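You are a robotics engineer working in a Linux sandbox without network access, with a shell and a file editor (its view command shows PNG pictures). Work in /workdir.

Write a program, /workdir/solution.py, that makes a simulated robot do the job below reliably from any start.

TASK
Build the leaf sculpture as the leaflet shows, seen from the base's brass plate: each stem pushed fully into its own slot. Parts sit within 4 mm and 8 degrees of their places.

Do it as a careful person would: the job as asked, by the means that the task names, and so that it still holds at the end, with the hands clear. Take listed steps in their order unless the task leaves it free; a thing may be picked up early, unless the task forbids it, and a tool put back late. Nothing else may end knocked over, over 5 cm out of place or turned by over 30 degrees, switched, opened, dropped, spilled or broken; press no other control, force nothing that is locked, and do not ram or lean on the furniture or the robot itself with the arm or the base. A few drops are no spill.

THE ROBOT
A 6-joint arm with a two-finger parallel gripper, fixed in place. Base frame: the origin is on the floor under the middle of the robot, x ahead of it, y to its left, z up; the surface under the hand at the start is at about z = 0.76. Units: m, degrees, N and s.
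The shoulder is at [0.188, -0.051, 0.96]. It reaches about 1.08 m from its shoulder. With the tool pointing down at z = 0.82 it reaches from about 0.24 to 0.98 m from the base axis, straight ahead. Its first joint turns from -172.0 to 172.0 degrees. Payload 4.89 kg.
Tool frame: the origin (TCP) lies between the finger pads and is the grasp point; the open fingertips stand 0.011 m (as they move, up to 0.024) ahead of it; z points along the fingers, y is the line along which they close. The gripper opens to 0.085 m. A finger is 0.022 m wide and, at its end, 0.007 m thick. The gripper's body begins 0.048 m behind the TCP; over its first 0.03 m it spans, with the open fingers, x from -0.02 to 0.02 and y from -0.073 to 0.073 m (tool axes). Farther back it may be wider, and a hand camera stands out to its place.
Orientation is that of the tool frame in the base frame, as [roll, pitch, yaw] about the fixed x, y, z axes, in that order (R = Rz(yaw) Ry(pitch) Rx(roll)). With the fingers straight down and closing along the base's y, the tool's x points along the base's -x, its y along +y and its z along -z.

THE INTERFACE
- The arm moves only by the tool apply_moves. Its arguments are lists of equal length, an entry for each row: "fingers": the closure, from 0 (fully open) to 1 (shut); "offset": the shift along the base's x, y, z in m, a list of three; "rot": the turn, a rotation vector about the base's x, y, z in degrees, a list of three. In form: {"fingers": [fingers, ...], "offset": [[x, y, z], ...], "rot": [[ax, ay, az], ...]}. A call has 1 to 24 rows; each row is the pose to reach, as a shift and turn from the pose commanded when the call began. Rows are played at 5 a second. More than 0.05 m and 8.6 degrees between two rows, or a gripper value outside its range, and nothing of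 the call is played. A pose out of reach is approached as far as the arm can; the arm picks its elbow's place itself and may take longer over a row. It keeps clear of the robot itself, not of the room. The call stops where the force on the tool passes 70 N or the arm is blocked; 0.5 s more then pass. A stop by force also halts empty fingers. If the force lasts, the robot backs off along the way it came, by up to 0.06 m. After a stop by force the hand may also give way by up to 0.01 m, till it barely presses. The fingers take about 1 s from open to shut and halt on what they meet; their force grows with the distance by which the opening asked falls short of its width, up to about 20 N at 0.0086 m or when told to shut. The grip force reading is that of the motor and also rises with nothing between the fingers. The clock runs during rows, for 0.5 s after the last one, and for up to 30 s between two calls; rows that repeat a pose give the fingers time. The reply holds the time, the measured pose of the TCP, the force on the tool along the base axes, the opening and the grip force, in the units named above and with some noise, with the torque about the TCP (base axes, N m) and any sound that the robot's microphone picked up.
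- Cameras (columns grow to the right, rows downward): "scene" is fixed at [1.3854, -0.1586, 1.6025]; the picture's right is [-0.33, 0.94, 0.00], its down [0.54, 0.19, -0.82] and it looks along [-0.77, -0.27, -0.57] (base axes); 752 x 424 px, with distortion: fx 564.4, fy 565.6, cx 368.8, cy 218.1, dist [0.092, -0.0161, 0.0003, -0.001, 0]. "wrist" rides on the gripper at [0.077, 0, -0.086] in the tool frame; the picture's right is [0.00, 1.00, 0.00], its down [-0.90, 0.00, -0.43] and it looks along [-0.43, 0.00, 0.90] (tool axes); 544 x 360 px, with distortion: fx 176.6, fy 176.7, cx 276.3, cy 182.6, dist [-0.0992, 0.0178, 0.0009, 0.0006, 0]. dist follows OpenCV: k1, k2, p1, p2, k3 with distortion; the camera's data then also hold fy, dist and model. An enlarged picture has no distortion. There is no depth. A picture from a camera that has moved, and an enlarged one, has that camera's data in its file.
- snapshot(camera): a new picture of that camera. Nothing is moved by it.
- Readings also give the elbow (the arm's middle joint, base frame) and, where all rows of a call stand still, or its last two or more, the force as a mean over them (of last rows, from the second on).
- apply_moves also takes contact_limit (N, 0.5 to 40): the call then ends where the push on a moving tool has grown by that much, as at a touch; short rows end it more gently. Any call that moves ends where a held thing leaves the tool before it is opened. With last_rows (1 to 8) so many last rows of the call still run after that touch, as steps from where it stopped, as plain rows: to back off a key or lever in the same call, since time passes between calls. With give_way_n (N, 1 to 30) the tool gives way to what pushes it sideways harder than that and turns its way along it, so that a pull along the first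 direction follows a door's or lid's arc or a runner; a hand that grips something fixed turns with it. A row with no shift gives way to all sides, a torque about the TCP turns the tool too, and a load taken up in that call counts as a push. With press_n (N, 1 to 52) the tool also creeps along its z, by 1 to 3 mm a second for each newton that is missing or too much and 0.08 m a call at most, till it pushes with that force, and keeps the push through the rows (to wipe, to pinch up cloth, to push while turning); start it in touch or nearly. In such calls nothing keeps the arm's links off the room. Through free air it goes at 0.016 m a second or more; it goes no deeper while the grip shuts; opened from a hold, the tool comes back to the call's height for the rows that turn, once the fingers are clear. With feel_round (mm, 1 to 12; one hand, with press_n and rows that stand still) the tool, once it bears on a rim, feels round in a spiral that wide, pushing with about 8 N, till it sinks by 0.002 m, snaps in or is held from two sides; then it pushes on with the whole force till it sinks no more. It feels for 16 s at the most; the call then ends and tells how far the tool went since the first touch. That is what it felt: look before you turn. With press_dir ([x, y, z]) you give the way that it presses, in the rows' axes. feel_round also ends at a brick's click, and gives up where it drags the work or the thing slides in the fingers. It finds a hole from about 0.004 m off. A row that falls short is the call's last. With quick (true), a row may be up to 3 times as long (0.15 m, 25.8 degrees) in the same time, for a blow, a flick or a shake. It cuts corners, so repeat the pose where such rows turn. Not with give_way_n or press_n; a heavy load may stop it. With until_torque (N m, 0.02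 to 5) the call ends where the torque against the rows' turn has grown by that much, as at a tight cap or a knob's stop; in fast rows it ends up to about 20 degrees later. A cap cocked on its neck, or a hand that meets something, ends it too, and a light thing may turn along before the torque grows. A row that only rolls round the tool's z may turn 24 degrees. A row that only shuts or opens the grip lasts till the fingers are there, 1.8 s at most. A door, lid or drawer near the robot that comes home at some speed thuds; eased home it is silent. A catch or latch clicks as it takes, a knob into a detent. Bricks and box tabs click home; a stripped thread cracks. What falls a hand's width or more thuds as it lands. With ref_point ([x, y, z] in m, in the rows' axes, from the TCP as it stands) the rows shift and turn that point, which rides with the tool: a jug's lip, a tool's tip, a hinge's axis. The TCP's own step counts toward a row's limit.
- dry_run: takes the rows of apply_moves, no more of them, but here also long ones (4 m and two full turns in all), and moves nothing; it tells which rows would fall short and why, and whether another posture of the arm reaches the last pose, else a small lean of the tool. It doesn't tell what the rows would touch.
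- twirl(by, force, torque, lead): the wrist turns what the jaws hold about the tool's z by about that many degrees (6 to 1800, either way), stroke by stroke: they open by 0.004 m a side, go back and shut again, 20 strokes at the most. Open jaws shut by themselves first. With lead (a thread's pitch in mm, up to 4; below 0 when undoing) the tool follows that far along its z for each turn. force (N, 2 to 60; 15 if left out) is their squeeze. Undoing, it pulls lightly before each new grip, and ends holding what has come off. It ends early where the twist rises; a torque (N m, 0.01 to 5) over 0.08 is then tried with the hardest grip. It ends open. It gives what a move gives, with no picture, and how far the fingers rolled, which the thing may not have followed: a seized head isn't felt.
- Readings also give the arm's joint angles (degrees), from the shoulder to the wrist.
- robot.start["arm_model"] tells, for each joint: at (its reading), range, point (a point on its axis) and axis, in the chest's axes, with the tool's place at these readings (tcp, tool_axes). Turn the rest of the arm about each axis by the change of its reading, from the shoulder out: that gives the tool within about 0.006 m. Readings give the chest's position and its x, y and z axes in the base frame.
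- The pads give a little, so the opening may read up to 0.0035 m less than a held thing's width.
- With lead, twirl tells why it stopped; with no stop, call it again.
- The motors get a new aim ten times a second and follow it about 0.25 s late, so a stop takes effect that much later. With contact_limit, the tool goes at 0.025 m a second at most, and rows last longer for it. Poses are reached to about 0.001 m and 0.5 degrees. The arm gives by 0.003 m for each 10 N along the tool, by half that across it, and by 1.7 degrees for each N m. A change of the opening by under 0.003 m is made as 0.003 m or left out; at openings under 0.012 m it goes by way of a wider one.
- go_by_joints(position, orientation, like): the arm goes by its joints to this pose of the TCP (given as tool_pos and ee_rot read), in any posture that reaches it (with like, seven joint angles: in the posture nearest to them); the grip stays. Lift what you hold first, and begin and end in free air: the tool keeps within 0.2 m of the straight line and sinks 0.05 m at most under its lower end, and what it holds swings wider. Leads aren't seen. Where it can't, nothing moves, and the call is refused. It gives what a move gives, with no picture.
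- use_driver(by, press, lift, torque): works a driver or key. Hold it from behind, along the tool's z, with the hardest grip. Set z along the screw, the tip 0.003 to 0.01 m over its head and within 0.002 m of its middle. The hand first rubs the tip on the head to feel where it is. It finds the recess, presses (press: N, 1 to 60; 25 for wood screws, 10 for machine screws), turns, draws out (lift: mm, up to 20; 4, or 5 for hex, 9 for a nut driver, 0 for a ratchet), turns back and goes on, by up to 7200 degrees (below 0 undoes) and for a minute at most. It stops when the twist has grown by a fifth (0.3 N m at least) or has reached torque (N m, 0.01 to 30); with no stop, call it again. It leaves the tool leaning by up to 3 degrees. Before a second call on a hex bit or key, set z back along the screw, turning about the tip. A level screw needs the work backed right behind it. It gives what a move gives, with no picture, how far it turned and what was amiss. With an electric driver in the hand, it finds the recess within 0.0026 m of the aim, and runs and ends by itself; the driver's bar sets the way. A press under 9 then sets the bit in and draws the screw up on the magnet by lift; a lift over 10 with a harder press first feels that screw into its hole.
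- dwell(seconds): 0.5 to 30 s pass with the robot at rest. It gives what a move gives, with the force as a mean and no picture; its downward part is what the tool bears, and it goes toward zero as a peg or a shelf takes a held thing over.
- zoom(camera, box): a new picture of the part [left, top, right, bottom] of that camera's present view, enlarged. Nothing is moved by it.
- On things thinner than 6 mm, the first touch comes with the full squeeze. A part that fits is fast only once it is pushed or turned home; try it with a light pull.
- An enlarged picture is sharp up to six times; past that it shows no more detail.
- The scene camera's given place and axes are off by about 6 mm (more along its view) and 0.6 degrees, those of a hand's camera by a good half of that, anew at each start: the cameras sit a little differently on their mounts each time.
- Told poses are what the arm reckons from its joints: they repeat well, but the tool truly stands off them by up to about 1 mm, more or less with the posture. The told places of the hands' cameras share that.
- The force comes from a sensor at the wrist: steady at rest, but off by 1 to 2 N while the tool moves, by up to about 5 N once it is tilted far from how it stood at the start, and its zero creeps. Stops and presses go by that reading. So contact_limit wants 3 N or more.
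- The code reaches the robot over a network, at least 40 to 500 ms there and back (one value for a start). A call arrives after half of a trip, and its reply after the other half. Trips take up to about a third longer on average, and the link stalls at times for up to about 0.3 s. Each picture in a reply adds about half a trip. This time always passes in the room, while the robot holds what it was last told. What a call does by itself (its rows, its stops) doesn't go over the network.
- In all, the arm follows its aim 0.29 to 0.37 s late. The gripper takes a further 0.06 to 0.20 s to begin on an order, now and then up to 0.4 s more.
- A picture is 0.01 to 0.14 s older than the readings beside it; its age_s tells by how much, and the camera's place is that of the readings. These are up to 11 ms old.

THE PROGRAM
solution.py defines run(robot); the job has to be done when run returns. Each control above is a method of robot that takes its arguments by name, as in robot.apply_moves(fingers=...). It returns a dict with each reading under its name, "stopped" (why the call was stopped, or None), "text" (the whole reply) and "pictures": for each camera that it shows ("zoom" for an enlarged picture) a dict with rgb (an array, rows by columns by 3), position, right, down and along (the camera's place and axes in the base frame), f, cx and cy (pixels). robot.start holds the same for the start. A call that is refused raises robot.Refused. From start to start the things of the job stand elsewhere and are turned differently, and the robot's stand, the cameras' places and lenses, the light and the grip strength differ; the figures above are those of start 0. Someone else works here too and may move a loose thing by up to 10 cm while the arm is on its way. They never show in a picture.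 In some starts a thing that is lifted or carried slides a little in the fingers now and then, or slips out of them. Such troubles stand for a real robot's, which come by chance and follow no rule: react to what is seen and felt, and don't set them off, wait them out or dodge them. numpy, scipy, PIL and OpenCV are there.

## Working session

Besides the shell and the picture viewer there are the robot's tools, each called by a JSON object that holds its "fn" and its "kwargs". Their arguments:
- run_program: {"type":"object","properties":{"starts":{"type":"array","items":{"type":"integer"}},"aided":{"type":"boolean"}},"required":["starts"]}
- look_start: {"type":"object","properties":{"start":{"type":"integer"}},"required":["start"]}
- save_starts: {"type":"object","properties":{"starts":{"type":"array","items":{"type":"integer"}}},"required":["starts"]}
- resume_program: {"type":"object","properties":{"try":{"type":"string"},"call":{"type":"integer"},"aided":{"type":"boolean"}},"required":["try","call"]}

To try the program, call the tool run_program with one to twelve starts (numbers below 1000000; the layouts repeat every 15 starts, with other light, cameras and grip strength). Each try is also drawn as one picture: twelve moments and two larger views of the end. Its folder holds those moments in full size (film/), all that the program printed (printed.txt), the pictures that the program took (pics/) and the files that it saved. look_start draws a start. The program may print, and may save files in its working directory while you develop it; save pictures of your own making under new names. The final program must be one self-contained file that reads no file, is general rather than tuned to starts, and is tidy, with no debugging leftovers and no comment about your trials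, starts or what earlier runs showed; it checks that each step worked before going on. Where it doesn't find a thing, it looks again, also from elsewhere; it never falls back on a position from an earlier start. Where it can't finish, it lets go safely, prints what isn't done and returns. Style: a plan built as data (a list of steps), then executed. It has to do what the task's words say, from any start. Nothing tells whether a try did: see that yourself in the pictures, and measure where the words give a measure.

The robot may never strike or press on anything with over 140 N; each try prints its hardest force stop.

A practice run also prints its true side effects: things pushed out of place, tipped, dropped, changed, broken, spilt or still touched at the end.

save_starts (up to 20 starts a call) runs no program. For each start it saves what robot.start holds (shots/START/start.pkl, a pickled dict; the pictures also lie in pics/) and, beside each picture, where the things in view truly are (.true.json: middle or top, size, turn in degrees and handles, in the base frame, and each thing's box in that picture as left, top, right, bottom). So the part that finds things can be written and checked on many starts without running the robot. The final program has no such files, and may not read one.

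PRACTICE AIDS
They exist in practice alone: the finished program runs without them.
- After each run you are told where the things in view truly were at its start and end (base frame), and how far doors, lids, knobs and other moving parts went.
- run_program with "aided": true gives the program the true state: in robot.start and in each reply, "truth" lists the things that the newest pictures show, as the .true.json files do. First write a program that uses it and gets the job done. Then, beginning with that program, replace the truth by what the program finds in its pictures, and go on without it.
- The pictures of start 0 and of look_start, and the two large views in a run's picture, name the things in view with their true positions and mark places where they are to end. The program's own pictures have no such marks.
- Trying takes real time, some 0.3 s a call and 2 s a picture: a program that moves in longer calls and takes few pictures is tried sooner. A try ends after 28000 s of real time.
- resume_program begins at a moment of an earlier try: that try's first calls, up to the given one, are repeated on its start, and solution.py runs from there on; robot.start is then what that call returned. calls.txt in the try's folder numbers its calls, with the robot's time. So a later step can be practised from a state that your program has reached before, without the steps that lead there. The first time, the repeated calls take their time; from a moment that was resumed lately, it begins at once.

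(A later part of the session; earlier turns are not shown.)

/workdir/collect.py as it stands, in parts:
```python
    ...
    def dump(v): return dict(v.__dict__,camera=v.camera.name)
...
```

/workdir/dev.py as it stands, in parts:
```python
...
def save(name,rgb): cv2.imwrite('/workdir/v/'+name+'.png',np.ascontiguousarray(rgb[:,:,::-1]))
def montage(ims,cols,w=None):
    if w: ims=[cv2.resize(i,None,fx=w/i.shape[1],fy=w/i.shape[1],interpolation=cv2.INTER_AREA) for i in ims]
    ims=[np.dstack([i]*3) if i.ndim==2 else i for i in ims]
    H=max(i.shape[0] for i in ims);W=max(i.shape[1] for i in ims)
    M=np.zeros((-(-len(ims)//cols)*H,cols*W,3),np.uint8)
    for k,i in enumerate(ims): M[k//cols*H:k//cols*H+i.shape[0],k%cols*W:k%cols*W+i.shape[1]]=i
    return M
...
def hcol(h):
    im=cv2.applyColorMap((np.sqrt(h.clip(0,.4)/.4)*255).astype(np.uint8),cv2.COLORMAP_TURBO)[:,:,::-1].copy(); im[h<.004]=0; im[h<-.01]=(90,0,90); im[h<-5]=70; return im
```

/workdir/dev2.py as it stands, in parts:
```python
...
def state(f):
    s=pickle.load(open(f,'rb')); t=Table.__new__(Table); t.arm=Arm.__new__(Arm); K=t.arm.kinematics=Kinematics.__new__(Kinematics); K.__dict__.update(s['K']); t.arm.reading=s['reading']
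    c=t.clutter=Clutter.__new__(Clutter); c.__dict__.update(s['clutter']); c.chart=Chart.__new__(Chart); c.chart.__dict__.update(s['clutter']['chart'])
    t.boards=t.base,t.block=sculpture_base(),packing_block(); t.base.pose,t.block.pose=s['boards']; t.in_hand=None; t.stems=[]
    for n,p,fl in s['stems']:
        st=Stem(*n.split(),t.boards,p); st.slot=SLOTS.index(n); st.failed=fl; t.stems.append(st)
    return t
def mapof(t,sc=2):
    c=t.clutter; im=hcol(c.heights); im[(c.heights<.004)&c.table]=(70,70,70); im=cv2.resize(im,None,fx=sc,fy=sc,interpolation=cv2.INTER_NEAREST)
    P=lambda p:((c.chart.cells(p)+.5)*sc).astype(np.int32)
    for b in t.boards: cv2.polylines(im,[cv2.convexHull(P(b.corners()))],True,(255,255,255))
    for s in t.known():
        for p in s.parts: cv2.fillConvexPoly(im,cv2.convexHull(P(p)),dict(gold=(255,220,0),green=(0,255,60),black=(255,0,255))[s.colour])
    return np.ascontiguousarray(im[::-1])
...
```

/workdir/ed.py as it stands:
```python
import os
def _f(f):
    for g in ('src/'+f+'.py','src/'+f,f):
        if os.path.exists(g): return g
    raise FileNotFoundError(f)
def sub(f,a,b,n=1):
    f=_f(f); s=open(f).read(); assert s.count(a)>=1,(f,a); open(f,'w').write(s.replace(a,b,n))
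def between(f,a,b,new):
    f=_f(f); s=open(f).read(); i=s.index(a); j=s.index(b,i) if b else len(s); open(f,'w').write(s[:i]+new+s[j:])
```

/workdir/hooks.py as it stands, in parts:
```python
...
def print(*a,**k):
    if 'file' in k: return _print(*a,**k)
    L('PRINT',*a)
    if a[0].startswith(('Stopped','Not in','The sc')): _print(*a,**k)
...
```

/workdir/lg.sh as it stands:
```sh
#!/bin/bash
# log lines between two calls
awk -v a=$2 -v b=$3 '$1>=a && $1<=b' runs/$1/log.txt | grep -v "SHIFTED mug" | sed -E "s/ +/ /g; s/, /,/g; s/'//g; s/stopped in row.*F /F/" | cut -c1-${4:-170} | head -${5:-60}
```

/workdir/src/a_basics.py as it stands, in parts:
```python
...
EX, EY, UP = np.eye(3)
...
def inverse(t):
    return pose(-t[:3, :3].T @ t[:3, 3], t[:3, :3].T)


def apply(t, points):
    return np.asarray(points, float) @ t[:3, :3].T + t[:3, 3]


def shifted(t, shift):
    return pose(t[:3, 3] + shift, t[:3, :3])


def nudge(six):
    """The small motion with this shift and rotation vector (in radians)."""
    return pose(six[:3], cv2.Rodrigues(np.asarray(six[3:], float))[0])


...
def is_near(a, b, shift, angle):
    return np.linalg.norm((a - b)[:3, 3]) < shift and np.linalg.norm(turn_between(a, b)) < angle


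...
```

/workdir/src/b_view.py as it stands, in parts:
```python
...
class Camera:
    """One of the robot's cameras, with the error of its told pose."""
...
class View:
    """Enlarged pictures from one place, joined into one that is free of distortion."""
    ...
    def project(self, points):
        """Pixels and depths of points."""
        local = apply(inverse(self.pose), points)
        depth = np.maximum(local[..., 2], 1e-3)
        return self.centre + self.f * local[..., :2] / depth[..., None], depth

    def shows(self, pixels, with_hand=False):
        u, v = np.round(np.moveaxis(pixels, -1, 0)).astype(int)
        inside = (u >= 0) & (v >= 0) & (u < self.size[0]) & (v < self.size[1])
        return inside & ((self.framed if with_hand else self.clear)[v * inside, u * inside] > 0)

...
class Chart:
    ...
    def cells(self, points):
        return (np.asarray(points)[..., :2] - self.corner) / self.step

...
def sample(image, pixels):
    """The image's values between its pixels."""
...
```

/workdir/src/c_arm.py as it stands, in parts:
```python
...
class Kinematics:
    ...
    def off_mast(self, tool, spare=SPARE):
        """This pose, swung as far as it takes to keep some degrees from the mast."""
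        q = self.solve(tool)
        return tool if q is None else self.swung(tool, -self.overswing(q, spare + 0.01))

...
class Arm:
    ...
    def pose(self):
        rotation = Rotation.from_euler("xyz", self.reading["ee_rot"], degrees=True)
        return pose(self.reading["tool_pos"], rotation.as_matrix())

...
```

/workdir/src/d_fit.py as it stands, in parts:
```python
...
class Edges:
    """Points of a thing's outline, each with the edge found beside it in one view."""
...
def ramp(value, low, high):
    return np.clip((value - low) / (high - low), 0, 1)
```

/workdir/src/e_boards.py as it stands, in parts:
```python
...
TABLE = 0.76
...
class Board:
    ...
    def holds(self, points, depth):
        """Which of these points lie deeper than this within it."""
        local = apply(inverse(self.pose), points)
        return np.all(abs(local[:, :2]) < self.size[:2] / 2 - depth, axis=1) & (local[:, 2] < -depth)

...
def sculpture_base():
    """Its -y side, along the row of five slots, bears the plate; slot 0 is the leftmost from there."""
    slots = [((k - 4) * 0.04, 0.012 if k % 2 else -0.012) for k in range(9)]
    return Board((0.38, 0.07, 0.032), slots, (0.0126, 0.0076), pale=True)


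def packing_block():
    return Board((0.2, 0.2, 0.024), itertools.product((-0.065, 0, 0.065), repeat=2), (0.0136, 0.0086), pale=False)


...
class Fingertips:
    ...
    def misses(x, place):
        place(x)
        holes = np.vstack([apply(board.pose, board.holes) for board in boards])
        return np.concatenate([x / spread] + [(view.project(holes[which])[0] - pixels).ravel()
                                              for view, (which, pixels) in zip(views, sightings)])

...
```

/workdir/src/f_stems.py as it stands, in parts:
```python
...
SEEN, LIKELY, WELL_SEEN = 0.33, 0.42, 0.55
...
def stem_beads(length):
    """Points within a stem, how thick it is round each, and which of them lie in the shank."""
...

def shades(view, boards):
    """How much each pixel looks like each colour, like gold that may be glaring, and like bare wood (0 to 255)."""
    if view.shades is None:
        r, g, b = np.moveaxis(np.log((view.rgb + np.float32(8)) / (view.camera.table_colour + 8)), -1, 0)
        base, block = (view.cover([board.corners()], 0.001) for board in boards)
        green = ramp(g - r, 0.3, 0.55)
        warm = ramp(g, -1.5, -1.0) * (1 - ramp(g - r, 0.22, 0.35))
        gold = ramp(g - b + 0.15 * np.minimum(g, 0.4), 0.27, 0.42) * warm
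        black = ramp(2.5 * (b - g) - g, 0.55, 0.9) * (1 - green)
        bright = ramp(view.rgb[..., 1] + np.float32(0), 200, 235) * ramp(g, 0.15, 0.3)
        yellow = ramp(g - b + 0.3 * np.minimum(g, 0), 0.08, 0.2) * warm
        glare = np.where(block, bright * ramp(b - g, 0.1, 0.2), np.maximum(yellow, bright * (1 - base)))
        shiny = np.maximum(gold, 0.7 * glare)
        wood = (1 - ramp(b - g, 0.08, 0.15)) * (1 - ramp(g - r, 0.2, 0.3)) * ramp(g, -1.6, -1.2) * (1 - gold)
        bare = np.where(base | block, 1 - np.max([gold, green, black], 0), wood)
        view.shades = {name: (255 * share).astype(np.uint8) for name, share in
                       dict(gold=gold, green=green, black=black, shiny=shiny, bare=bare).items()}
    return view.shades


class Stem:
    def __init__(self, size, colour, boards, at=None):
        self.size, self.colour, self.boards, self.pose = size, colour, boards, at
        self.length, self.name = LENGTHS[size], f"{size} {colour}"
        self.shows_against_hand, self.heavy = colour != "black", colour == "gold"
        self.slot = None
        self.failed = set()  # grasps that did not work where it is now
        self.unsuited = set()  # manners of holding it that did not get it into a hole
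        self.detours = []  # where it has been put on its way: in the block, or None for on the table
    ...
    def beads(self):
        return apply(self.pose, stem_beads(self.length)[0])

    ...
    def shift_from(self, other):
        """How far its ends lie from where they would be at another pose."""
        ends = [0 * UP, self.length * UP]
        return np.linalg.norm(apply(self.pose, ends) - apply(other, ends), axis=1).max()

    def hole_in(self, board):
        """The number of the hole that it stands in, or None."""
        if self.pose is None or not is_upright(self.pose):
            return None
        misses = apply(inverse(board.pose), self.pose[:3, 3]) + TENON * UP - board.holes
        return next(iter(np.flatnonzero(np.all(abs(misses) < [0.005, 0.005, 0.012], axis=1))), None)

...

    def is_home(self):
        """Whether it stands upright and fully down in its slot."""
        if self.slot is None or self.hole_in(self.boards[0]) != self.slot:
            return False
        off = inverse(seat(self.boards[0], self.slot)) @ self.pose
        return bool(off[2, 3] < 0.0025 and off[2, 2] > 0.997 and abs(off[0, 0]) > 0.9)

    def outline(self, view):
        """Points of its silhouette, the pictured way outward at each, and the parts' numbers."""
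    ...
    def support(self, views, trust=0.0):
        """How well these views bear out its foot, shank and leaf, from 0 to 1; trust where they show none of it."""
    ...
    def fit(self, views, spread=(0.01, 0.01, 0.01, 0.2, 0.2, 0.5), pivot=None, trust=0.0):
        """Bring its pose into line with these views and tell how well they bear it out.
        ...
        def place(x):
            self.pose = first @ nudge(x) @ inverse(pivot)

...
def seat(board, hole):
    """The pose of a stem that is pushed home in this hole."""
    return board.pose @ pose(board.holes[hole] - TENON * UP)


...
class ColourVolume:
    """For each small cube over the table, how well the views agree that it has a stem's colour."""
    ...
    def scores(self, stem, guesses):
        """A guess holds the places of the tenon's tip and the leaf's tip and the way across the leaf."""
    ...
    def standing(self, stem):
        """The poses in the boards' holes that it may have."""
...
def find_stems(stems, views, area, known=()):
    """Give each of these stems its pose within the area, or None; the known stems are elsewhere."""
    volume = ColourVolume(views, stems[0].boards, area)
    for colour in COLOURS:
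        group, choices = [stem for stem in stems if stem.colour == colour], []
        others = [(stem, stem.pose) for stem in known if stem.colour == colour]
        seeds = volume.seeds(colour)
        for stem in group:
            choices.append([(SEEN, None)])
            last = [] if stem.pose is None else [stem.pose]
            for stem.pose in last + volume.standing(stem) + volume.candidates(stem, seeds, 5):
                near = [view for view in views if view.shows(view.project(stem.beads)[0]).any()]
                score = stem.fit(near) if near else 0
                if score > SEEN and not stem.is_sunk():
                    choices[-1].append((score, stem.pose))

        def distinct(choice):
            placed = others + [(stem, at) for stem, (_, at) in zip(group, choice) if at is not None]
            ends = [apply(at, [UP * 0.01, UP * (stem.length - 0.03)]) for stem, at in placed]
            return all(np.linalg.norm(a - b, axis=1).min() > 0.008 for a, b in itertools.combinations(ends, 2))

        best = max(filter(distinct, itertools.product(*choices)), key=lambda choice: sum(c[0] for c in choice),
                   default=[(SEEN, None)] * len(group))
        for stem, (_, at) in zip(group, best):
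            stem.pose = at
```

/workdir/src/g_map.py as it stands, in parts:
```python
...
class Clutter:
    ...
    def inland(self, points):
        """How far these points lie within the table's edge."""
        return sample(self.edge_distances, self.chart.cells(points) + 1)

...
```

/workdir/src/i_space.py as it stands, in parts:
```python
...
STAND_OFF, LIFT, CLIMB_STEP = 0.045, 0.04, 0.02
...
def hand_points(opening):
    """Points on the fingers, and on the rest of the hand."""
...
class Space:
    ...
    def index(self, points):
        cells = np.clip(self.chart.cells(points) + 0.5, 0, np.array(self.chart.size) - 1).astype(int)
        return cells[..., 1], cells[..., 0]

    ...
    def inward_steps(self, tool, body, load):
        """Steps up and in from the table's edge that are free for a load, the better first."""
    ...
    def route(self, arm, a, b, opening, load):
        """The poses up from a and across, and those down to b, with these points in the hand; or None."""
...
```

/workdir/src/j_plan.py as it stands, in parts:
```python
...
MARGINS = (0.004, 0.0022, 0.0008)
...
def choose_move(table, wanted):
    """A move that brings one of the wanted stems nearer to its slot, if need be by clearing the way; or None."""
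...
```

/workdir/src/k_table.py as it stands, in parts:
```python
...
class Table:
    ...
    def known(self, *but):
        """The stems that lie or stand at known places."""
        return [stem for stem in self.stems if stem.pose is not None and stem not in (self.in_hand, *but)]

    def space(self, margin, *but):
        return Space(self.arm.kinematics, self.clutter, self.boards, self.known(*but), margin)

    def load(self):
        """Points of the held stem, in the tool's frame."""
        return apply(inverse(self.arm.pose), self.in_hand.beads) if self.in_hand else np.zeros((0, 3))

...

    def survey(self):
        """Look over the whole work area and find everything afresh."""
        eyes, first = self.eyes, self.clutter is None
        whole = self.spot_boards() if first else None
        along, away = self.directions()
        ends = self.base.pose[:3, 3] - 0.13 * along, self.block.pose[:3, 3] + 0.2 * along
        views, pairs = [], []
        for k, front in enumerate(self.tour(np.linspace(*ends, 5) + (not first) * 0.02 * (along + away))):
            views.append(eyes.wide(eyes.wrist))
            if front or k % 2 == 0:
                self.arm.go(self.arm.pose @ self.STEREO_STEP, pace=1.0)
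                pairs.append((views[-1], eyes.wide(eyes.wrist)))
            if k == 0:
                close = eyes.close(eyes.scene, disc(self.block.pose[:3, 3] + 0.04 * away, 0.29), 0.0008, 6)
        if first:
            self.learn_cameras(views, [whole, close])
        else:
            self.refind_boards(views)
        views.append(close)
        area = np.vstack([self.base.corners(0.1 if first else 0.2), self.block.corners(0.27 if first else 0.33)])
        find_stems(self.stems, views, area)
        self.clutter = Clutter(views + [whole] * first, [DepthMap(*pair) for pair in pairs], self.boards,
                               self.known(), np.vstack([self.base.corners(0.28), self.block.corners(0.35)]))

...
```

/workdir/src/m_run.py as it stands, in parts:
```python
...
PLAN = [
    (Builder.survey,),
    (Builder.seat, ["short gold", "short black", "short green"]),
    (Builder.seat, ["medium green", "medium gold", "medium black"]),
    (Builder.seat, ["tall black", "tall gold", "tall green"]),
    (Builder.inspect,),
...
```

View /workdir/v/a.png

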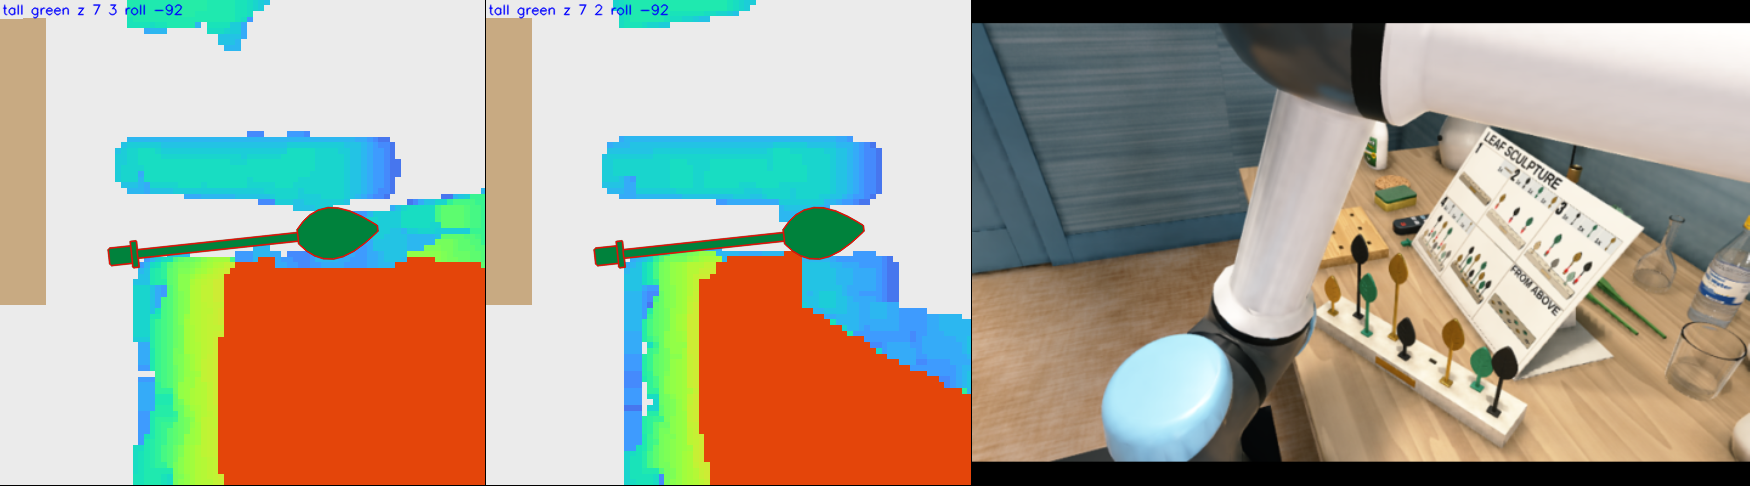

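```bash
cd /workdir; export OMP_NUM_THREADS=1 OPENBLAS_NUM_THREADS=1; cat >> dev2.py <<'E'
def loadm(f):
    m=pickle.load(open(f,'rb')); cams={}; V=[]
    for x in m['views']:
        n,e,c=x['camera']
        if n not in cams: k=cams[n]=Camera.__new__(Camera); k.name,k.error,k.table_colour=n,e,c
        v=View.__new__(View); v.__dict__.update(x); v.camera=cams[n]; v.rgb=cv2.imdecode(x['rgb'],1); v.clear=cv2.imdecode(x['clear'],0); v.framed=cv2.imdecode(x['framed'],0); V.append(v)
    B=sculpture_base(),packing_block(); B[0].pose,B[1].pose=m['boards']; m['V']=V; m['B']=B
    return m
def crops(V,s,size=200,pad=.02):
    out=[]
    for v in V:
        p,d=v.project(s.beads); c=(p.min(0)+p.max(0))/2; r=np.ptp(p,axis=0).max()/2+pad*v.f/d.mean()
        if not v.shows(p,True).any(): continue
        k=size/2/r; M=np.array([[k,0,size/2-k*c[0]],[0,k,size/2-k*c[1]]])
        im=v.rgb.copy(); im[v.clear==0]//=2; im=cv2.warpAffine(im,M,(size,size),flags=cv2.INTER_LINEAR)
        for q in v.project(apply(s.pose,s.outline(v)[0]))[0][::3]: cv2.circle(im,tuple((q@M[:,:2].T+M[:,2]).round().astype(int).tolist()),0,(255,0,255),-1)
        cv2.putText(im,'%.2f'%s.support([v]),(2,14),0,.5,(0,255,255),1); out.append(im)
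    return out
E
cat > t_x.py <<'E'
exec(open('dev2.py').read())
m=loadm('runs/030_start112/m0097.pkl'); V,B=m['V'],m['B']
s=Stem('medium','black',B); T=np.array([0.7,-0.521])
k=np.argmin([np.linalg.norm(seat(B[1],k)[:2,3]-T) for k in range(9)]); s.pose=seat(B[1],k)
print('support at seat',s.support(V),'fit',s.fit(V))
vol=ColourVolume(V,B,m['area'])
at=seat(B[1],k); print('vol score',vol.scores(s,np.array([[at[:3,3],at[:3,3]+s.length*UP,at[:3,0]]]))[0], len(vol.standing(s)))
save('a',montage(crops(V,s),6))
print([(n,None if p is None else p[:3,3].round(3)) for n,_,p in m['stems'] if 'black' in n])
E
python3 t_x.py
```

```text
support at seat 0.16668574530011493 fit 0.2520986257105541
vol score [0.45410833] 1
[('short black', array([ 0.533, -0.657,  0.766])), ('medium black', None), ('tall black', array([ 0.581, -0.695,  0.765]))]
```

View /workdir/v/a.png

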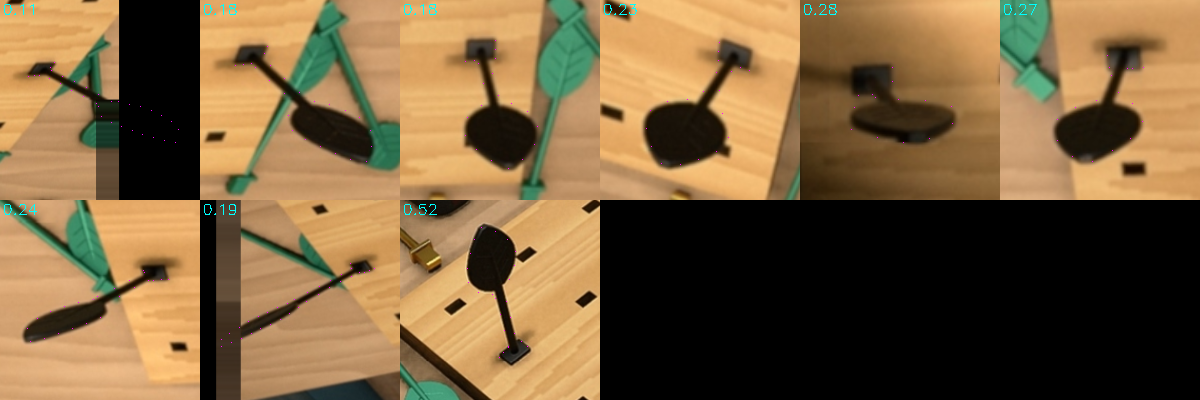

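```bash
cd /workdir; export OMP_NUM_THREADS=1 OPENBLAS_NUM_THREADS=1; cat >> t_x.py <<'E'
ims=[]
for v in V:
    e=Edges(s,v,.002)
    if len(e.weight): 
        p=v.project(apply(s.pose,UP*(s.length-.03)))[0].astype(int); 
        try: c=v.rgb[p[1],p[0]]; 
        except: c=None
        print(v.camera.name,len(e.weight),'trust %.2f'%e.weight.mean(),'miss mm %.2f'%(1e3*np.median(abs(e.misses()))),'scale %.2f'%(1e3*e.scale.mean()),c,v.camera.table_colour)
    w=copy.copy(v); w.rgb=np.dstack([shades(v,B)['black']]*3); ims.append(w)
save('a',montage(crops(V,s,260)+crops(ims,s,260),6))
print(np.degrees(np.arccos(s.pose[2,2])),(s.pose-at)[:3,3]*1e3, (inverse(at)@s.pose)[:3,:3].round(3))
E
python3 t_x.py
```

```text
support at seat 0.16668574530011493 fit 0.2520986257105541
vol score [0.45410833] 1
[('short black', array([ 0.533, -0.657,  0.766])), ('medium black', None), ('tall black', array([ 0.581, -0.695,  0.765]))]
wrist 43 trust 0.39 miss mm 1.85 scale 0.94 None [174. 135.  96.]
wrist 72 trust 0.42 miss mm 1.84 scale 0.86 [24 17  8] [174. 135.  96.]
wrist 58 trust 0.40 miss mm 2.07 scale 0.86 [20 15  6] [174. 135.  96.]
wrist 60 trust 0.41 miss mm 2.10 scale 0.81 [22 15  6] [174. 135.  96.]
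wrist 40 trust 0.47 miss mm 1.51 scale 0.75 [51 36 17] [174. 135.  96.]
wrist 49 trust 0.38 miss mm 1.81 scale 0.83 [25 19  8] [174. 135.  96.]
wrist 68 trust 0.40 miss mm 1.91 scale 0.83 [35 28 13] [174. 135.  96.]
wrist 81 trust 0.38 miss mm 1.84 scale 0.95 [48 36 24] [174. 135.  96.]
scene 71 trust 0.75 miss mm 0.68 scale 0.69 [18 12  5] [182. 146. 105.]
0.40994939069346426 [-0.5756338  -0.44103354 -2.5104433 ] [[ 0.999 -0.043  0.007]
 [ 0.043  0.999  0.002]
 [-0.007 -0.002  1.   ]]
```

View /workdir/v/a.png

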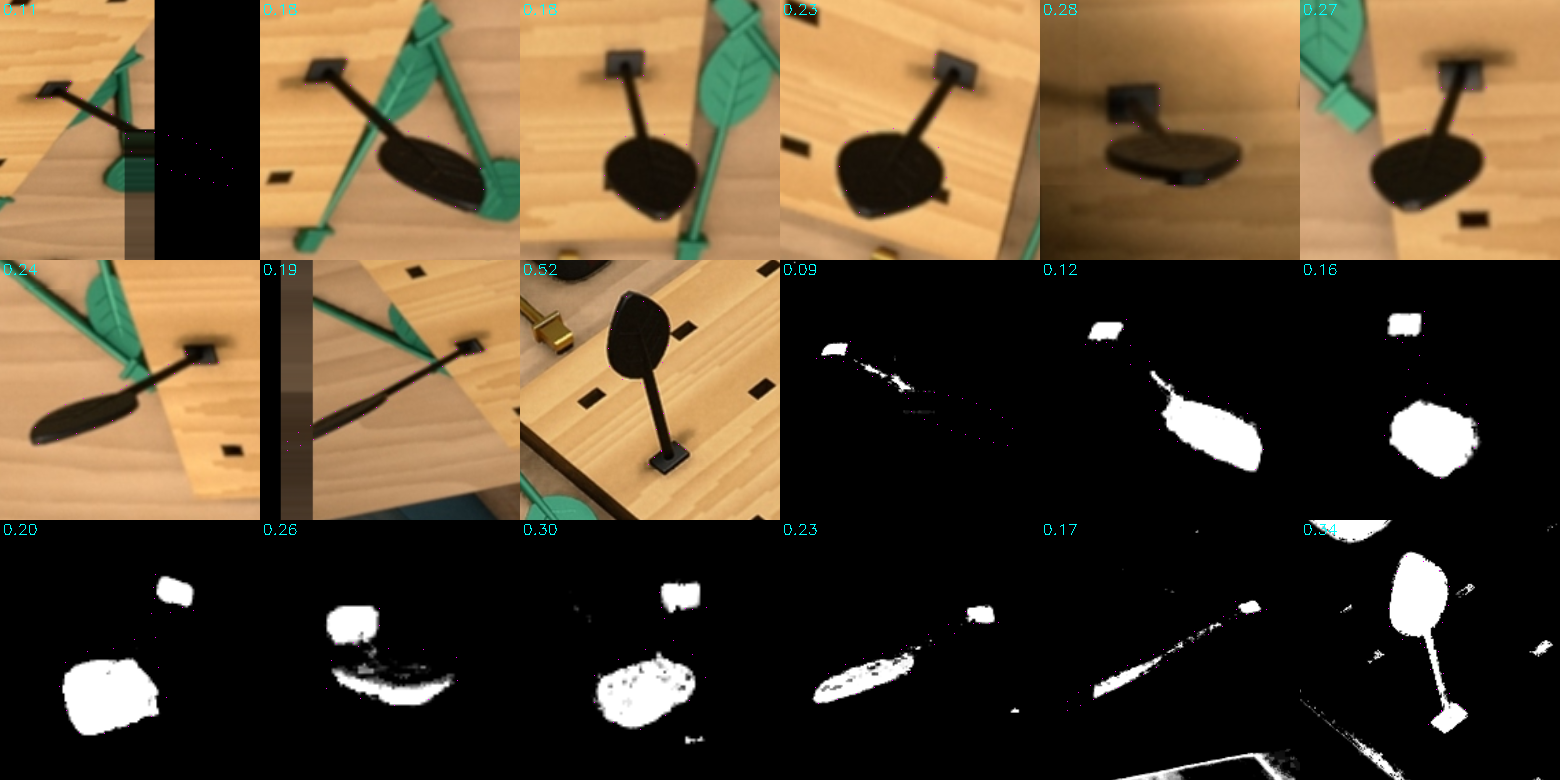

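```bash
cd /workdir; export OMP_NUM_THREADS=1 OPENBLAS_NUM_THREADS=1; ./lg.sh 030_start108 985 991 150 20;  cat > t_x.py <<'E'
exec(open('dev2.py').read())
m=loadm('runs/030_start112/m0097.pkl'); V,B=m['V'],m['B']
s=Stem('medium','black',B); T=np.array([0.7,-0.521])
k=np.argmin([np.linalg.norm(seat(B[1],k)[:2,3]-T) for k in range(9)]); s.pose=seat(B[1],k)
for v in V:
    P=v.project(apply(s.pose,np.linspace(.035,.06,3)[:,None]*UP))[0]
    if v.shows(P).all():
        out=[]
        for x,y in P.astype(int):
            w=v.rgb[y-4:y+5,x-4:x+5].reshape(-1,3); out.append(w[w[:,1].argmin()].tolist())
        print(out)
ims=[]
for f in ('m0900','m1012'):
    m=loadm(f'runs/030_start108/{f}.pkl'); V,B=m['V'],m['B']
    print([(n,None if p is None else p[:3,3].round(3)) for n,_,p in m['stems']])
    s=Stem('medium','black',B); s.pose=seat(B[0],8); print('support at seat',s.support(V),'fit',s.fit(V))
    ims+=crops(V,s,220)
save('a',montage(ims,6))
E
python3 t_x.py
```

```text
 991 1337.4 reg 0.87 moved [0.3,0.2] views [[0.0,0.2,0.1],[0.2,0.1,0.1]] err[0.6,-0.4] yaw -58.9/-59.0
 991 1337.4 reg 0.99 moved [0.0,-0.1] views [[-0.1,-0.0,-0.1],[-0.0,-0.1,-0.2]] err[0.4,0.2] yaw 90.0/-90.0
 991 1337.4 base err[0.6,-0.4] yaw -58.9/-59.0 block err[0.4,0.2] yaw 90.0/-90.0 cpu 19 rss 600
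 991 1337.4 short gold err[0.7,-0.7,0.1] tilt 1/0 HOME
 991 1337.4 short green err[0.9,0.3,-0.9] tilt 1/0 HOME
 991 1337.4 short black err[0.3,0.4,-1.4] tilt 0/0 HOME
 991 1337.4 medium gold err[0.6,0.1,0.8] tilt 1/0 HOME
 991 1337.4 medium green err[0.1,0.2,0.5] tilt 0/0 HOME
 991 1337.4 medium black err[132.4,-255.1,54.8] tilt 66/0 
 991 1337.4 tall gold err[0.4,0.2,0.3] tilt 0/0 HOME
 991 1337.4 tall green err[0.8,0.0,-0.6] tilt 92/92 
 991 1337.4 tall black err[0.3,-0.1,-0.2] tilt 0/0 HOME
 991 1337.4 MOVE medium black (shank,2,2,65,1) m 0.004 -> SLOT [0.47,0.03,0.776] cpu 3.1
[[27, 14, 0], [22, 15, 6], [25, 13, 1]]
[[20, 11, 2], [26, 13, 0], [30, 15, 0]]
[[22, 15, 6], [37, 18, 0], [30, 15, 0]]
[[18, 11, 2], [31, 17, 0], [27, 14, 0]]
[[20, 14, 7], [23, 16, 7], [30, 20, 10]]
[[14, 8, 3], [31, 19, 7], [34, 18, 1]]
[[22, 10, 0], [28, 13, 0], [28, 12, 0]]
[[27, 11, 0], [23, 14, 0], [28, 14, 2]]
[[21, 9, 0], [20, 6, 0], [17, 6, 0]]
[('short gold', array([0.305, 0.303, 0.777])), ('short green', array([0.469, 0.077, 0.776])), ('short black', array([0.387, 0.167, 0.776])), ('medium gold', array([0.428, 0.099, 0.776])), ('medium green', array([0.346, 0.236, 0.776])), ('medium black', array([0.469, 0.03 , 0.776])), ('tall gold', array([0.388, 0.215, 0.777])), ('tall green', None), ('tall black', array([0.346, 0.283, 0.777]))]
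support at seat 0.6520886091808421 fit 0.6016876073512598
[('medium black', None)]
support at seat 0.8241450063890443 fit 0.8258648920577912
```

View /workdir/v/a.png

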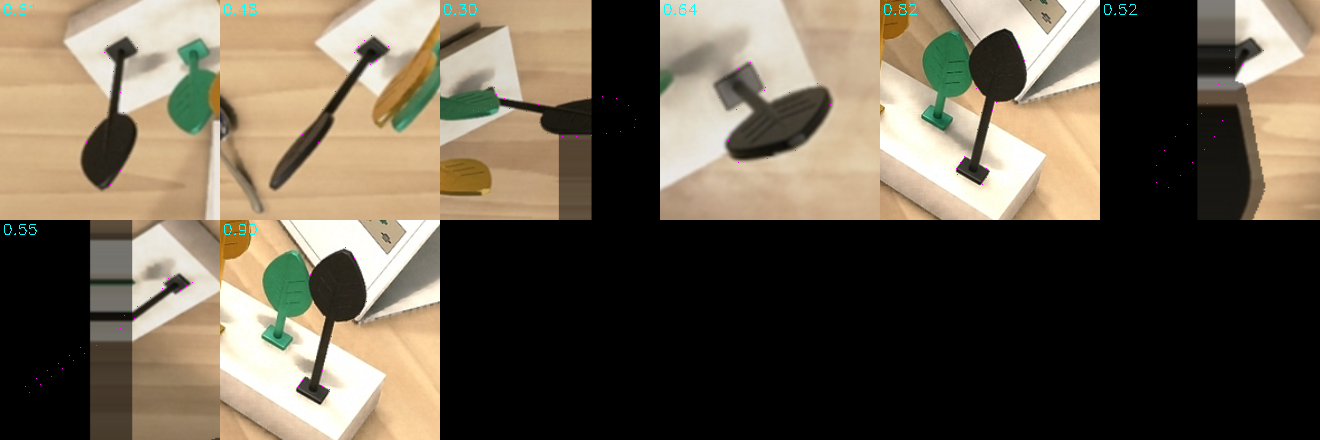

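```bash
cd /workdir; export OMP_NUM_THREADS=1 OPENBLAS_NUM_THREADS=1; cat > t_blk.py <<'E'
exec(open('dev2.py').read())
import inspect
src=open('src/f_stems.py').read(); src=src[src.index('def shades'):src.index('class Stem:')]
OLD='black = ramp(2.5 * (b - g) - g, 0.55, 0.9) * (1 - green)'
variants={'old':OLD,
'dark':'black = np.maximum(ramp(2.5 * (b - g) - g, 0.55, 0.9), ramp(-g, 1.25, 1.65)) * (1 - green)',
'thin':'black = np.maximum(ramp(2.5 * (b - g) - g, 0.55, 0.9), ramp(-g, 1.1, 1.5) * ramp(cv2.morphologyEx(g, cv2.MORPH_BLACKHAT, np.ones((21, 21))), 0.7, 1.1)) * (1 - green)',
'clip':'black = ramp(2.5 * np.maximum(b - g, -0.25) - g, 0.55, 0.9) * (1 - green)'}
F={}
for k,v in variants.items():
    g=dict(globals()); exec(src.replace(OLD,v),g); F[k]=g['shades']
files=sorted(glob.glob('runs/0[23]*/f*.pkl')); files=[f for f in files if f>'runs/026']
R={k:[] for k in F}; meta=[]
for f in files:
    x=pickle.load(open(f,'rb'))
    if 'black' not in x['name'] or not x['truth']: continue
    m=loadm(f); V,B=m['V'],m['B']; s=Stem(*x['name'].split(),B); T=np.array(x['truth']['centre'])
    if np.linalg.norm(apply(x['after'],UP*s.length/2)-T)>.005: continue
    meta.append(f)
    for k in F:
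        shades=F[k]
        for v in V: v.shades=None
        s.pose=x['after']@nudge([.001,-.001,.001,.005,.005,.03]); q=s.fit(V,(0.002,0.002,0.002,0.03,0.03,0.2),None,WELL_SEEN)
        e=np.linalg.norm(apply(s.pose,UP*s.length/2)-T)*1e3
        s.pose=shifted(x['after'],[.03,.02,0]); q0=s.fit(V,(0.002,0.002,0.002,0.03,0.03,0.2),None,WELL_SEEN)
        R[k].append((q,e,q0))
print(len(meta))
for k in F:
    a=np.array(R[k]); print(k,'q mean %.3f p5 %.2f min %.2f'%(a[:,0].mean(),np.percentile(a[:,0],5),a[:,0].min()),'err mean %.2f p95 %.2f max %.2f'%(a[:,1].mean(),np.percentile(a[:,1],95),a[:,1].max()),'false mean %.3f max %.2f'%(a[:,2].mean(),a[:,2].max()), 'worst drop %.2f'%(a[:,0]-np.array(R['old'])[:,0]).min())
m=loadm('runs/030_start112/m0097.pkl'); V,B=m['V'],m['B']; s=Stem('medium','black',B)
for k in F:
    shades=F[k]
    for v in V: v.shades=None
    s.pose=seat(B[1],np.argmin([np.linalg.norm(seat(B[1],j)[:2,3]-[0.7,-0.521]) for j in range(9)])); print(k,s.fit(V))
E
time python3 t_blk.py
```

```text
601
old q mean 0.781 p5 0.57 min 0.39 err mean 1.35 p95 2.97 max 5.14 false mean 0.073 max 0.55 worst drop 0.00
dark q mean 0.813 p5 0.59 min 0.41 err mean 1.34 p95 2.96 max 5.55 false mean 0.076 max 0.55 worst drop -0.09
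thin q mean 0.811 p5 0.59 min 0.42 err mean 1.35 p95 2.94 max 5.63 false mean 0.075 max 0.55 worst drop -0.09
clip q mean 0.817 p5 0.59 min 0.43 err mean 1.34 p95 2.95 max 5.54 false mean 0.076 max 0.55 worst drop -0.12
old 0.2520986257105541
dark 0.42142321500764957
thin 0.4214772507157659
clip 0.4030980586129355
real	3m34.770s
user	3m15.015s
sys	0m15.806s
```

```bash
cd /workdir; export OMP_NUM_THREADS=1 OPENBLAS_NUM_THREADS=1; cat > e2.py <<'E'
from ed import *
sub('f_stems','black = ramp(2.5 * (b - g) - g, 0.55, 0.9) * (1 - green)','black = np.maximum(ramp(2.5 * (b - g) - g, 0.55, 0.9), ramp(-g, 1.25, 1.65)) * (1 - green)')
sub('f_stems','''    def is_home(self):''','''    def credit(self, last):
        """What its pose is worth beyond its looks: stems keep to holes and to their last pose, and don't float."""
        in_hole = any(self.hole_in(board) is not None for board in self.boards)
        stayed = any(self.shift_from(at) < 0.006 for at in last)
        return 0.12 * in_hole + 0.06 * stayed - 0.4 * ramp(self.beads[:, 2].min() - TABLE, 0.035, 0.08)

    def is_home(self):''')
sub('f_stems','score = stem.fit(near) if near else 0','score = stem.fit(near) + stem.credit(last) if near else 0')
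sub('l_work','''    def survey(self):
        self.table.survey()
''','''    def survey(self):
        """Find the boards and the stems; while one is missing, look again."""
        for _ in range(3):
            self.table.survey()
            if len(self.table.known()) == len(self.stems):
                return
''')
E
python3 e2.py; cat t_plan2.py; for d in runs/02[6-9]* runs/030*; do ls $d/s0*_survey.pkl 2>/dev/null | head -1; done | tr '\n' ' '
```

```text
exec(open('t_plan.py').read().split("if __name__")[0])
def table_of(i):
    K,c,B,st=world(i); t=Table.__new__(Table); t.arm=Arm.__new__(Arm); t.arm.kinematics=K; t.clutter=c; t.boards=t.base,t.block=B; t.in_hand=None
    t.stems=[Stem(s.size,s.colour,B,s.pose) for s in st]
    for s in t.stems: s.slot=SLOTS.index(s.name)
    return t
if __name__=='__main__':
  for i in map(int,sys.argv[1:]):
    t=table_of(i); t0=time.time(); out=[]; here=t.arm.kinematics.nearby(pose([.4,-.5,1.08],axes(-UP,EY))); n=0
    def go(goal,o,load=np.zeros((0,3))):
        global here
        for k,m in enumerate(MARGINS):
            r=t.space(m).route(t.arm,here,goal,o,load)
            if r: break
        r=r and r[0]+r[1]
        if r: assert all(is_near(p,q,.05,8.6) for p,q in zip([here]+r,r)),'step'
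        if r and len(load): out[-1]+='(%d)'%sum(t.clutter.inland(apply(p,load)).mean()<.07 for p in r)
        here=goal
        if not r: out.append('**NOROUTE**')
        elif k: out.append('r%d'%k)
    for _,names in PLAN[1:4]:
        w=[s for s in t.stems if s.name in names]
        for it in range(12):
            w=[s for s in w if not s.is_home()]
            if not w: break
            mv=choose_move(t,w)
            if mv is None:
                out.append(f'**STUCK {[s.name for s in w]}**')
                for s in w: s.pose=seat(t.base,s.slot)
                break
            s=mv.stem; w.sort(key=lambda x:x is not s); g=mv.grasp.key; n+=1
            kind='lay' if mv.place.board is None else 'SLOT' if mv.place.board is t.base else 'hole'
            out.append(f"{s.size[0]}{s.colour[:2]}:{kind}:{g[0][:2]}{g[3]}{'f' if g[4]<0 else ''}m{MARGINS.index(mv.margin)}")
            if g[0]=='press': s.pose=mv.place.pose; continue
            o=mv.grasp.opening(mv.margin); T=s.pose@mv.grasp.tool; go(T@pose(-STAND_OFF*UP),o); t.in_hand=s; here=shifted(T,LIFT*UP)
            T=mv.place.pose@mv.grasp.tool; go(shifted(T,(.041 if mv.place.board else .028)*UP),mv.grasp.width,apply(inverse(mv.grasp.tool),stem_beads(s.length)[0])); t.in_hand=None; here=T@pose(-STAND_OFF*UP)
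            s.pose=mv.place.pose; s.detours+=[mv.place.board]*(kind!='SLOT')
        out.append('|')
    print(i,n,' '.join(out),'%.0fs'%(time.time()-t0),flush=True)
runs/026_start78/s0098_survey.pkl runs/026_start80/s0098_survey.pkl runs/026_start82/s0097_survey.pkl runs/026_start85/s0097_survey.pkl runs/027_start79/s0097_survey.pkl runs/027_start81/s0098_survey.pkl runs/027_start83/s0097_survey.pkl runs/027_start93/s0098_survey.pkl runs/028_start83/s0097_survey.pkl runs/028_start86/s0098_survey.pkl runs/028_start87/s0097_survey.pkl runs/028_start89/s0097_survey.pkl runs/029_start90/s0098_survey.pkl runs/029_start92/s0098_survey.pkl runs/029_start97/s0097_survey.pkl runs/030_start108/s0097_survey.pkl runs/030_start112/s0097_survey.pkl runs/030_start113/s0095_survey.pkl runs/030_start94/s0097_survey.pkl 
```

```bash
cd /workdir; export OMP_NUM_THREADS=1 OPENBLAS_NUM_THREADS=1; cat > t_carry.py <<'E'
exec(open('dev2.py').read())
def fresh(f):
    t=state(f); t.arm.kinematics.barred=[]; return t
def plan(f):
    t=fresh(f); out=[]; txt=[]; t0=time.time()
    for _,names in PLAN[1:4]:
        w=[s for s in t.known() if s.name in names]
        for it in range(14):
            w=[s for s in w if not s.is_home()]
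            if not w: break
            mv=choose_move(t,w)
            if mv is None:
                txt.append(f'**STUCK {[s.name for s in w]}**')
                for s in w: s.pose=seat(t.base,s.slot)
                break
            s=mv.stem; w.sort(key=lambda x:x is not s); g=mv.grasp.key
            kind='lay' if mv.place.board is None else 'SLOT' if mv.place.board is t.base else 'hole'
            txt.append(f"{s.size[0]}{s.colour[:2]}:{kind}:{g[0][:2]}{g[3]}")
            if g[0]!='press':
                out.append(dict(f=f,poses=[x.pose for x in t.stems],held=t.stems.index(s),kind=kind,a=s.pose@mv.grasp.tool,b=shifted(mv.place.pose@mv.grasp.tool,(.041 if mv.place.board else .028)*UP),o=mv.grasp.width,load=apply(inverse(mv.grasp.tool),stem_beads(s.length)[0])))
            s.pose=mv.place.pose; s.detours+=[mv.place.board]*(kind!='SLOT')
    print(f[5:18],len(txt),' '.join(txt),'%.0fs'%(time.time()-t0),flush=True)
    return out
FILES=[sorted(glob.glob(d+'/s0*_survey.pkl'))[0] for d in sorted(glob.glob('runs/02[6-9]*')+glob.glob('runs/030*')) if glob.glob(d+'/s0*_survey.pkl')]
if __name__=='__main__':
    k=int(sys.argv[1]); pickle.dump(sum((plan(f) for f in FILES[k::2]),[]),open(f'v/carry{k}.pkl','wb'))
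E
(python3 t_carry.py 0 > v/c0.txt 2>&1 &  python3 t_carry.py 1 > v/c1.txt 2>&1; wait); cut -c1-22 v/c0.txt v/c1.txt | tr '\n' ';'; grep -h STUCK v/c?.txt | cut -c1-400
```

```text
026_start78/s 18 sgo:S;026_start82/s 15 sgo:S;027_start79/s 16 sbl:l;027_start83/s 19 sbl:S;028_start83/s 19 sbl:S;028_start87/s 18 sgr:l;029_start90/s 19 sgr:S;029_start97/s 14 sgo:S;030_start112/ 14 sgo:S;030_start94/s 16 sgr:l;026_start80/s 15 sgo:S;026_start85/s 16 sbl:l;027_start81/s 17 sgo:l;027_start93/s 18 sgo:S;028_start86/s 16 sbl:l;028_start89/s 18 sbl:l;029_start92/s 19 sgo:l;030_start108/ 18 sgo:S;030_start113/ 19 sbl:h;027_start79/s 16 sbl:lay:co0 sbl:SLOT:sh55 sgr:lay:co0 sgr:SLOT:sh45 sgo:lay:fl0 sgo:SLOT:sh45 mgo:SLOT:sh45 mgr:lay:sh-20 mgr:SLOT:sh45 **STUCK ['medium black']** tgo:lay:sh25 tgo:SLOT:sh55 tgr:hole:sh35 tgr:SLOT:le90 tbl:lay:sh0 tbl:SLOT:sh45 32s
030_start94/s 16 sgr:lay:co0 sgr:SLOT:sh45 sbl:lay:sh-35 sbl:SLOT:sh45 sgo:lay:ed-25 sgo:SLOT:sh45 mgo:SLOT:sh45 mgr:lay:sh-20 mgr:SLOT:sh55 **STUCK ['medium black']** tgo:lay:sh25 tgo:SLOT:sh55 tgr:hole:sh35 tgr:SLOT:le90 tbl:lay:sh0 tbl:SLOT:sh45 26s
```

```bash
cd /workdir; export OMP_NUM_THREADS=1 OPENBLAS_NUM_THREADS=1; cat > t_risk.py <<'E'
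exec(open('t_carry.py').read().split('if __name__')[0])
C=sum((pickle.load(open(f'v/carry{k}.pkl','rb')) for k in (0,1)),[])
rng=np.random.default_rng(0); G=rng.normal(size=(200,2)); W={}
def world(c):
    if c['f'] not in W:
        t=W[c['f']]=fresh(c['f']); h=t.clutter.heights
        t.bad=np.maximum(.6*cv2.dilate(np.float32(h>.1),np.ones((11,11))),.1*cv2.dilate(np.float32(h>.005),np.ones((5,5))))
    t=W[c['f']]
    for s,p in zip(t.stems,c['poses']): s.pose=p
    t.in_hand=t.stems[c['held']]
    return t
def risk(t,tool,load):
    P=apply(tool,load); m=P.mean(0); h=m[2]-TABLE
    over=t.base.holds(np.array([[*m[:2],TABLE+.01]]),-.02)[0]
    L=m[:2]+G*(.015+.15*h+.1*h*over)
    return (t.clutter.inland(L)<.005).mean(), sample(t.bad,t.clutter.chart.cells(L)).mean(), h
def start(t,c):
    K=t.arm.kinematics; space=t.space(MARGINS[1]); load=c['load']
    half,top=(K.off_mast(shifted(c['a'],s*LIFT*UP),0.) for s in (.5,1))
    steps=space.inward_steps(half,np.vstack([*hand_points(round(c['o'],3)),load]),load)
    return next(filter(space.arm_clear,(shifted(half,s) for s in steps)),top)
def evaluate(cs,verbose=False):
    R=[]; t0=time.time(); none=0; paths=[]
    for c in cs:
        t=world(c); a=start(t,c)
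        r=next(filter(None,(t.space(m).route(t.arm,a,c['b'],c['o'],c['load']) for m in MARGINS)),None)
        if not r: none+=1; R.append([0]*6); paths.append(None); continue
        rows=[a]+r[0]+r[1]; paths.append(rows)
        assert all(is_near(p,q,.05,8.6) for p,q in zip(rows,rows[1:])),'step'
        x=np.array([risk(t,p,c['load']) for p in rows])
        R.append([x[:,0].mean(),x[:,1].mean(),x[:,2].max(),len(rows),x[:,0].sum(),x[:,1].sum()])
    R=np.array(R); print('n',len(R),'none',none,'floor %.4f cramped %.4f maxh %.3f rows %.1f | sums %.3f %.3f'%tuple(R.mean(0)),'high>.27: %.2f'%(R[:,2]>.27).mean(),'%.2fs'%((time.time()-t0)/len(R)),flush=True)
    return R,paths
def picture(cs,R,paths,which):
    ims=[]
    for k in which:
        c=cs[k]; t=world(c); im=mapof(t,2); H=im.shape[0]
        P=np.array([apply(p,c['load']).mean(0) for p in paths[k]]); px=((t.clutter.chart.cells(P)+.5)*2); px[:,1]=H-1-px[:,1]
        for p,q in zip(px.astype(int),P): cv2.circle(im,tuple(p.tolist()),3,hcol(np.array([[q[2]-TABLE]]))[0,0].tolist(),-1); cv2.circle(im,tuple(p.tolist()),3,(255,255,255),1)
        cv2.circle(im,tuple(px[0].astype(int).tolist()),7,(255,255,255),1)
        if im.shape[0]>im.shape[1]: im=np.ascontiguousarray(np.rot90(im))
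        cv2.putText(im,'%d %s f%.2f c%.2f h%.2f'%(k,c['kind'],*R[k,:3]),(4,20),0,.7,(255,255,255),2); ims.append(im)
    save('a',montage(ims,4,440))
if __name__=='__main__':
    cs=C[::2]; R,paths=evaluate(cs); o=np.argsort(-R[:,:2].sum(1)); picture(cs,R,paths,o[:24:2])
    for k in ('lay','hole','SLOT'): print(k,R[[c['kind']==k for c in cs]].mean(0).round(3))
E
python3 t_risk.py
```

```text
n 159 none 0 floor 0.0051 cramped 0.0071 maxh 0.198 rows 31.2 | sums 0.168 0.281 high>.27: 0.16 0.26s
lay [0.000e+00 1.200e-02 1.630e-01 2.985e+01 1.100e-02 5.400e-01]
hole [1.0000e-03 2.0000e-03 1.9800e-01 3.1261e+01 5.3000e-02 6.9000e-02]
SLOT [8.0000e-03 6.0000e-03 2.1300e-01 3.1802e+01 2.6100e-01 2.2400e-01]
```

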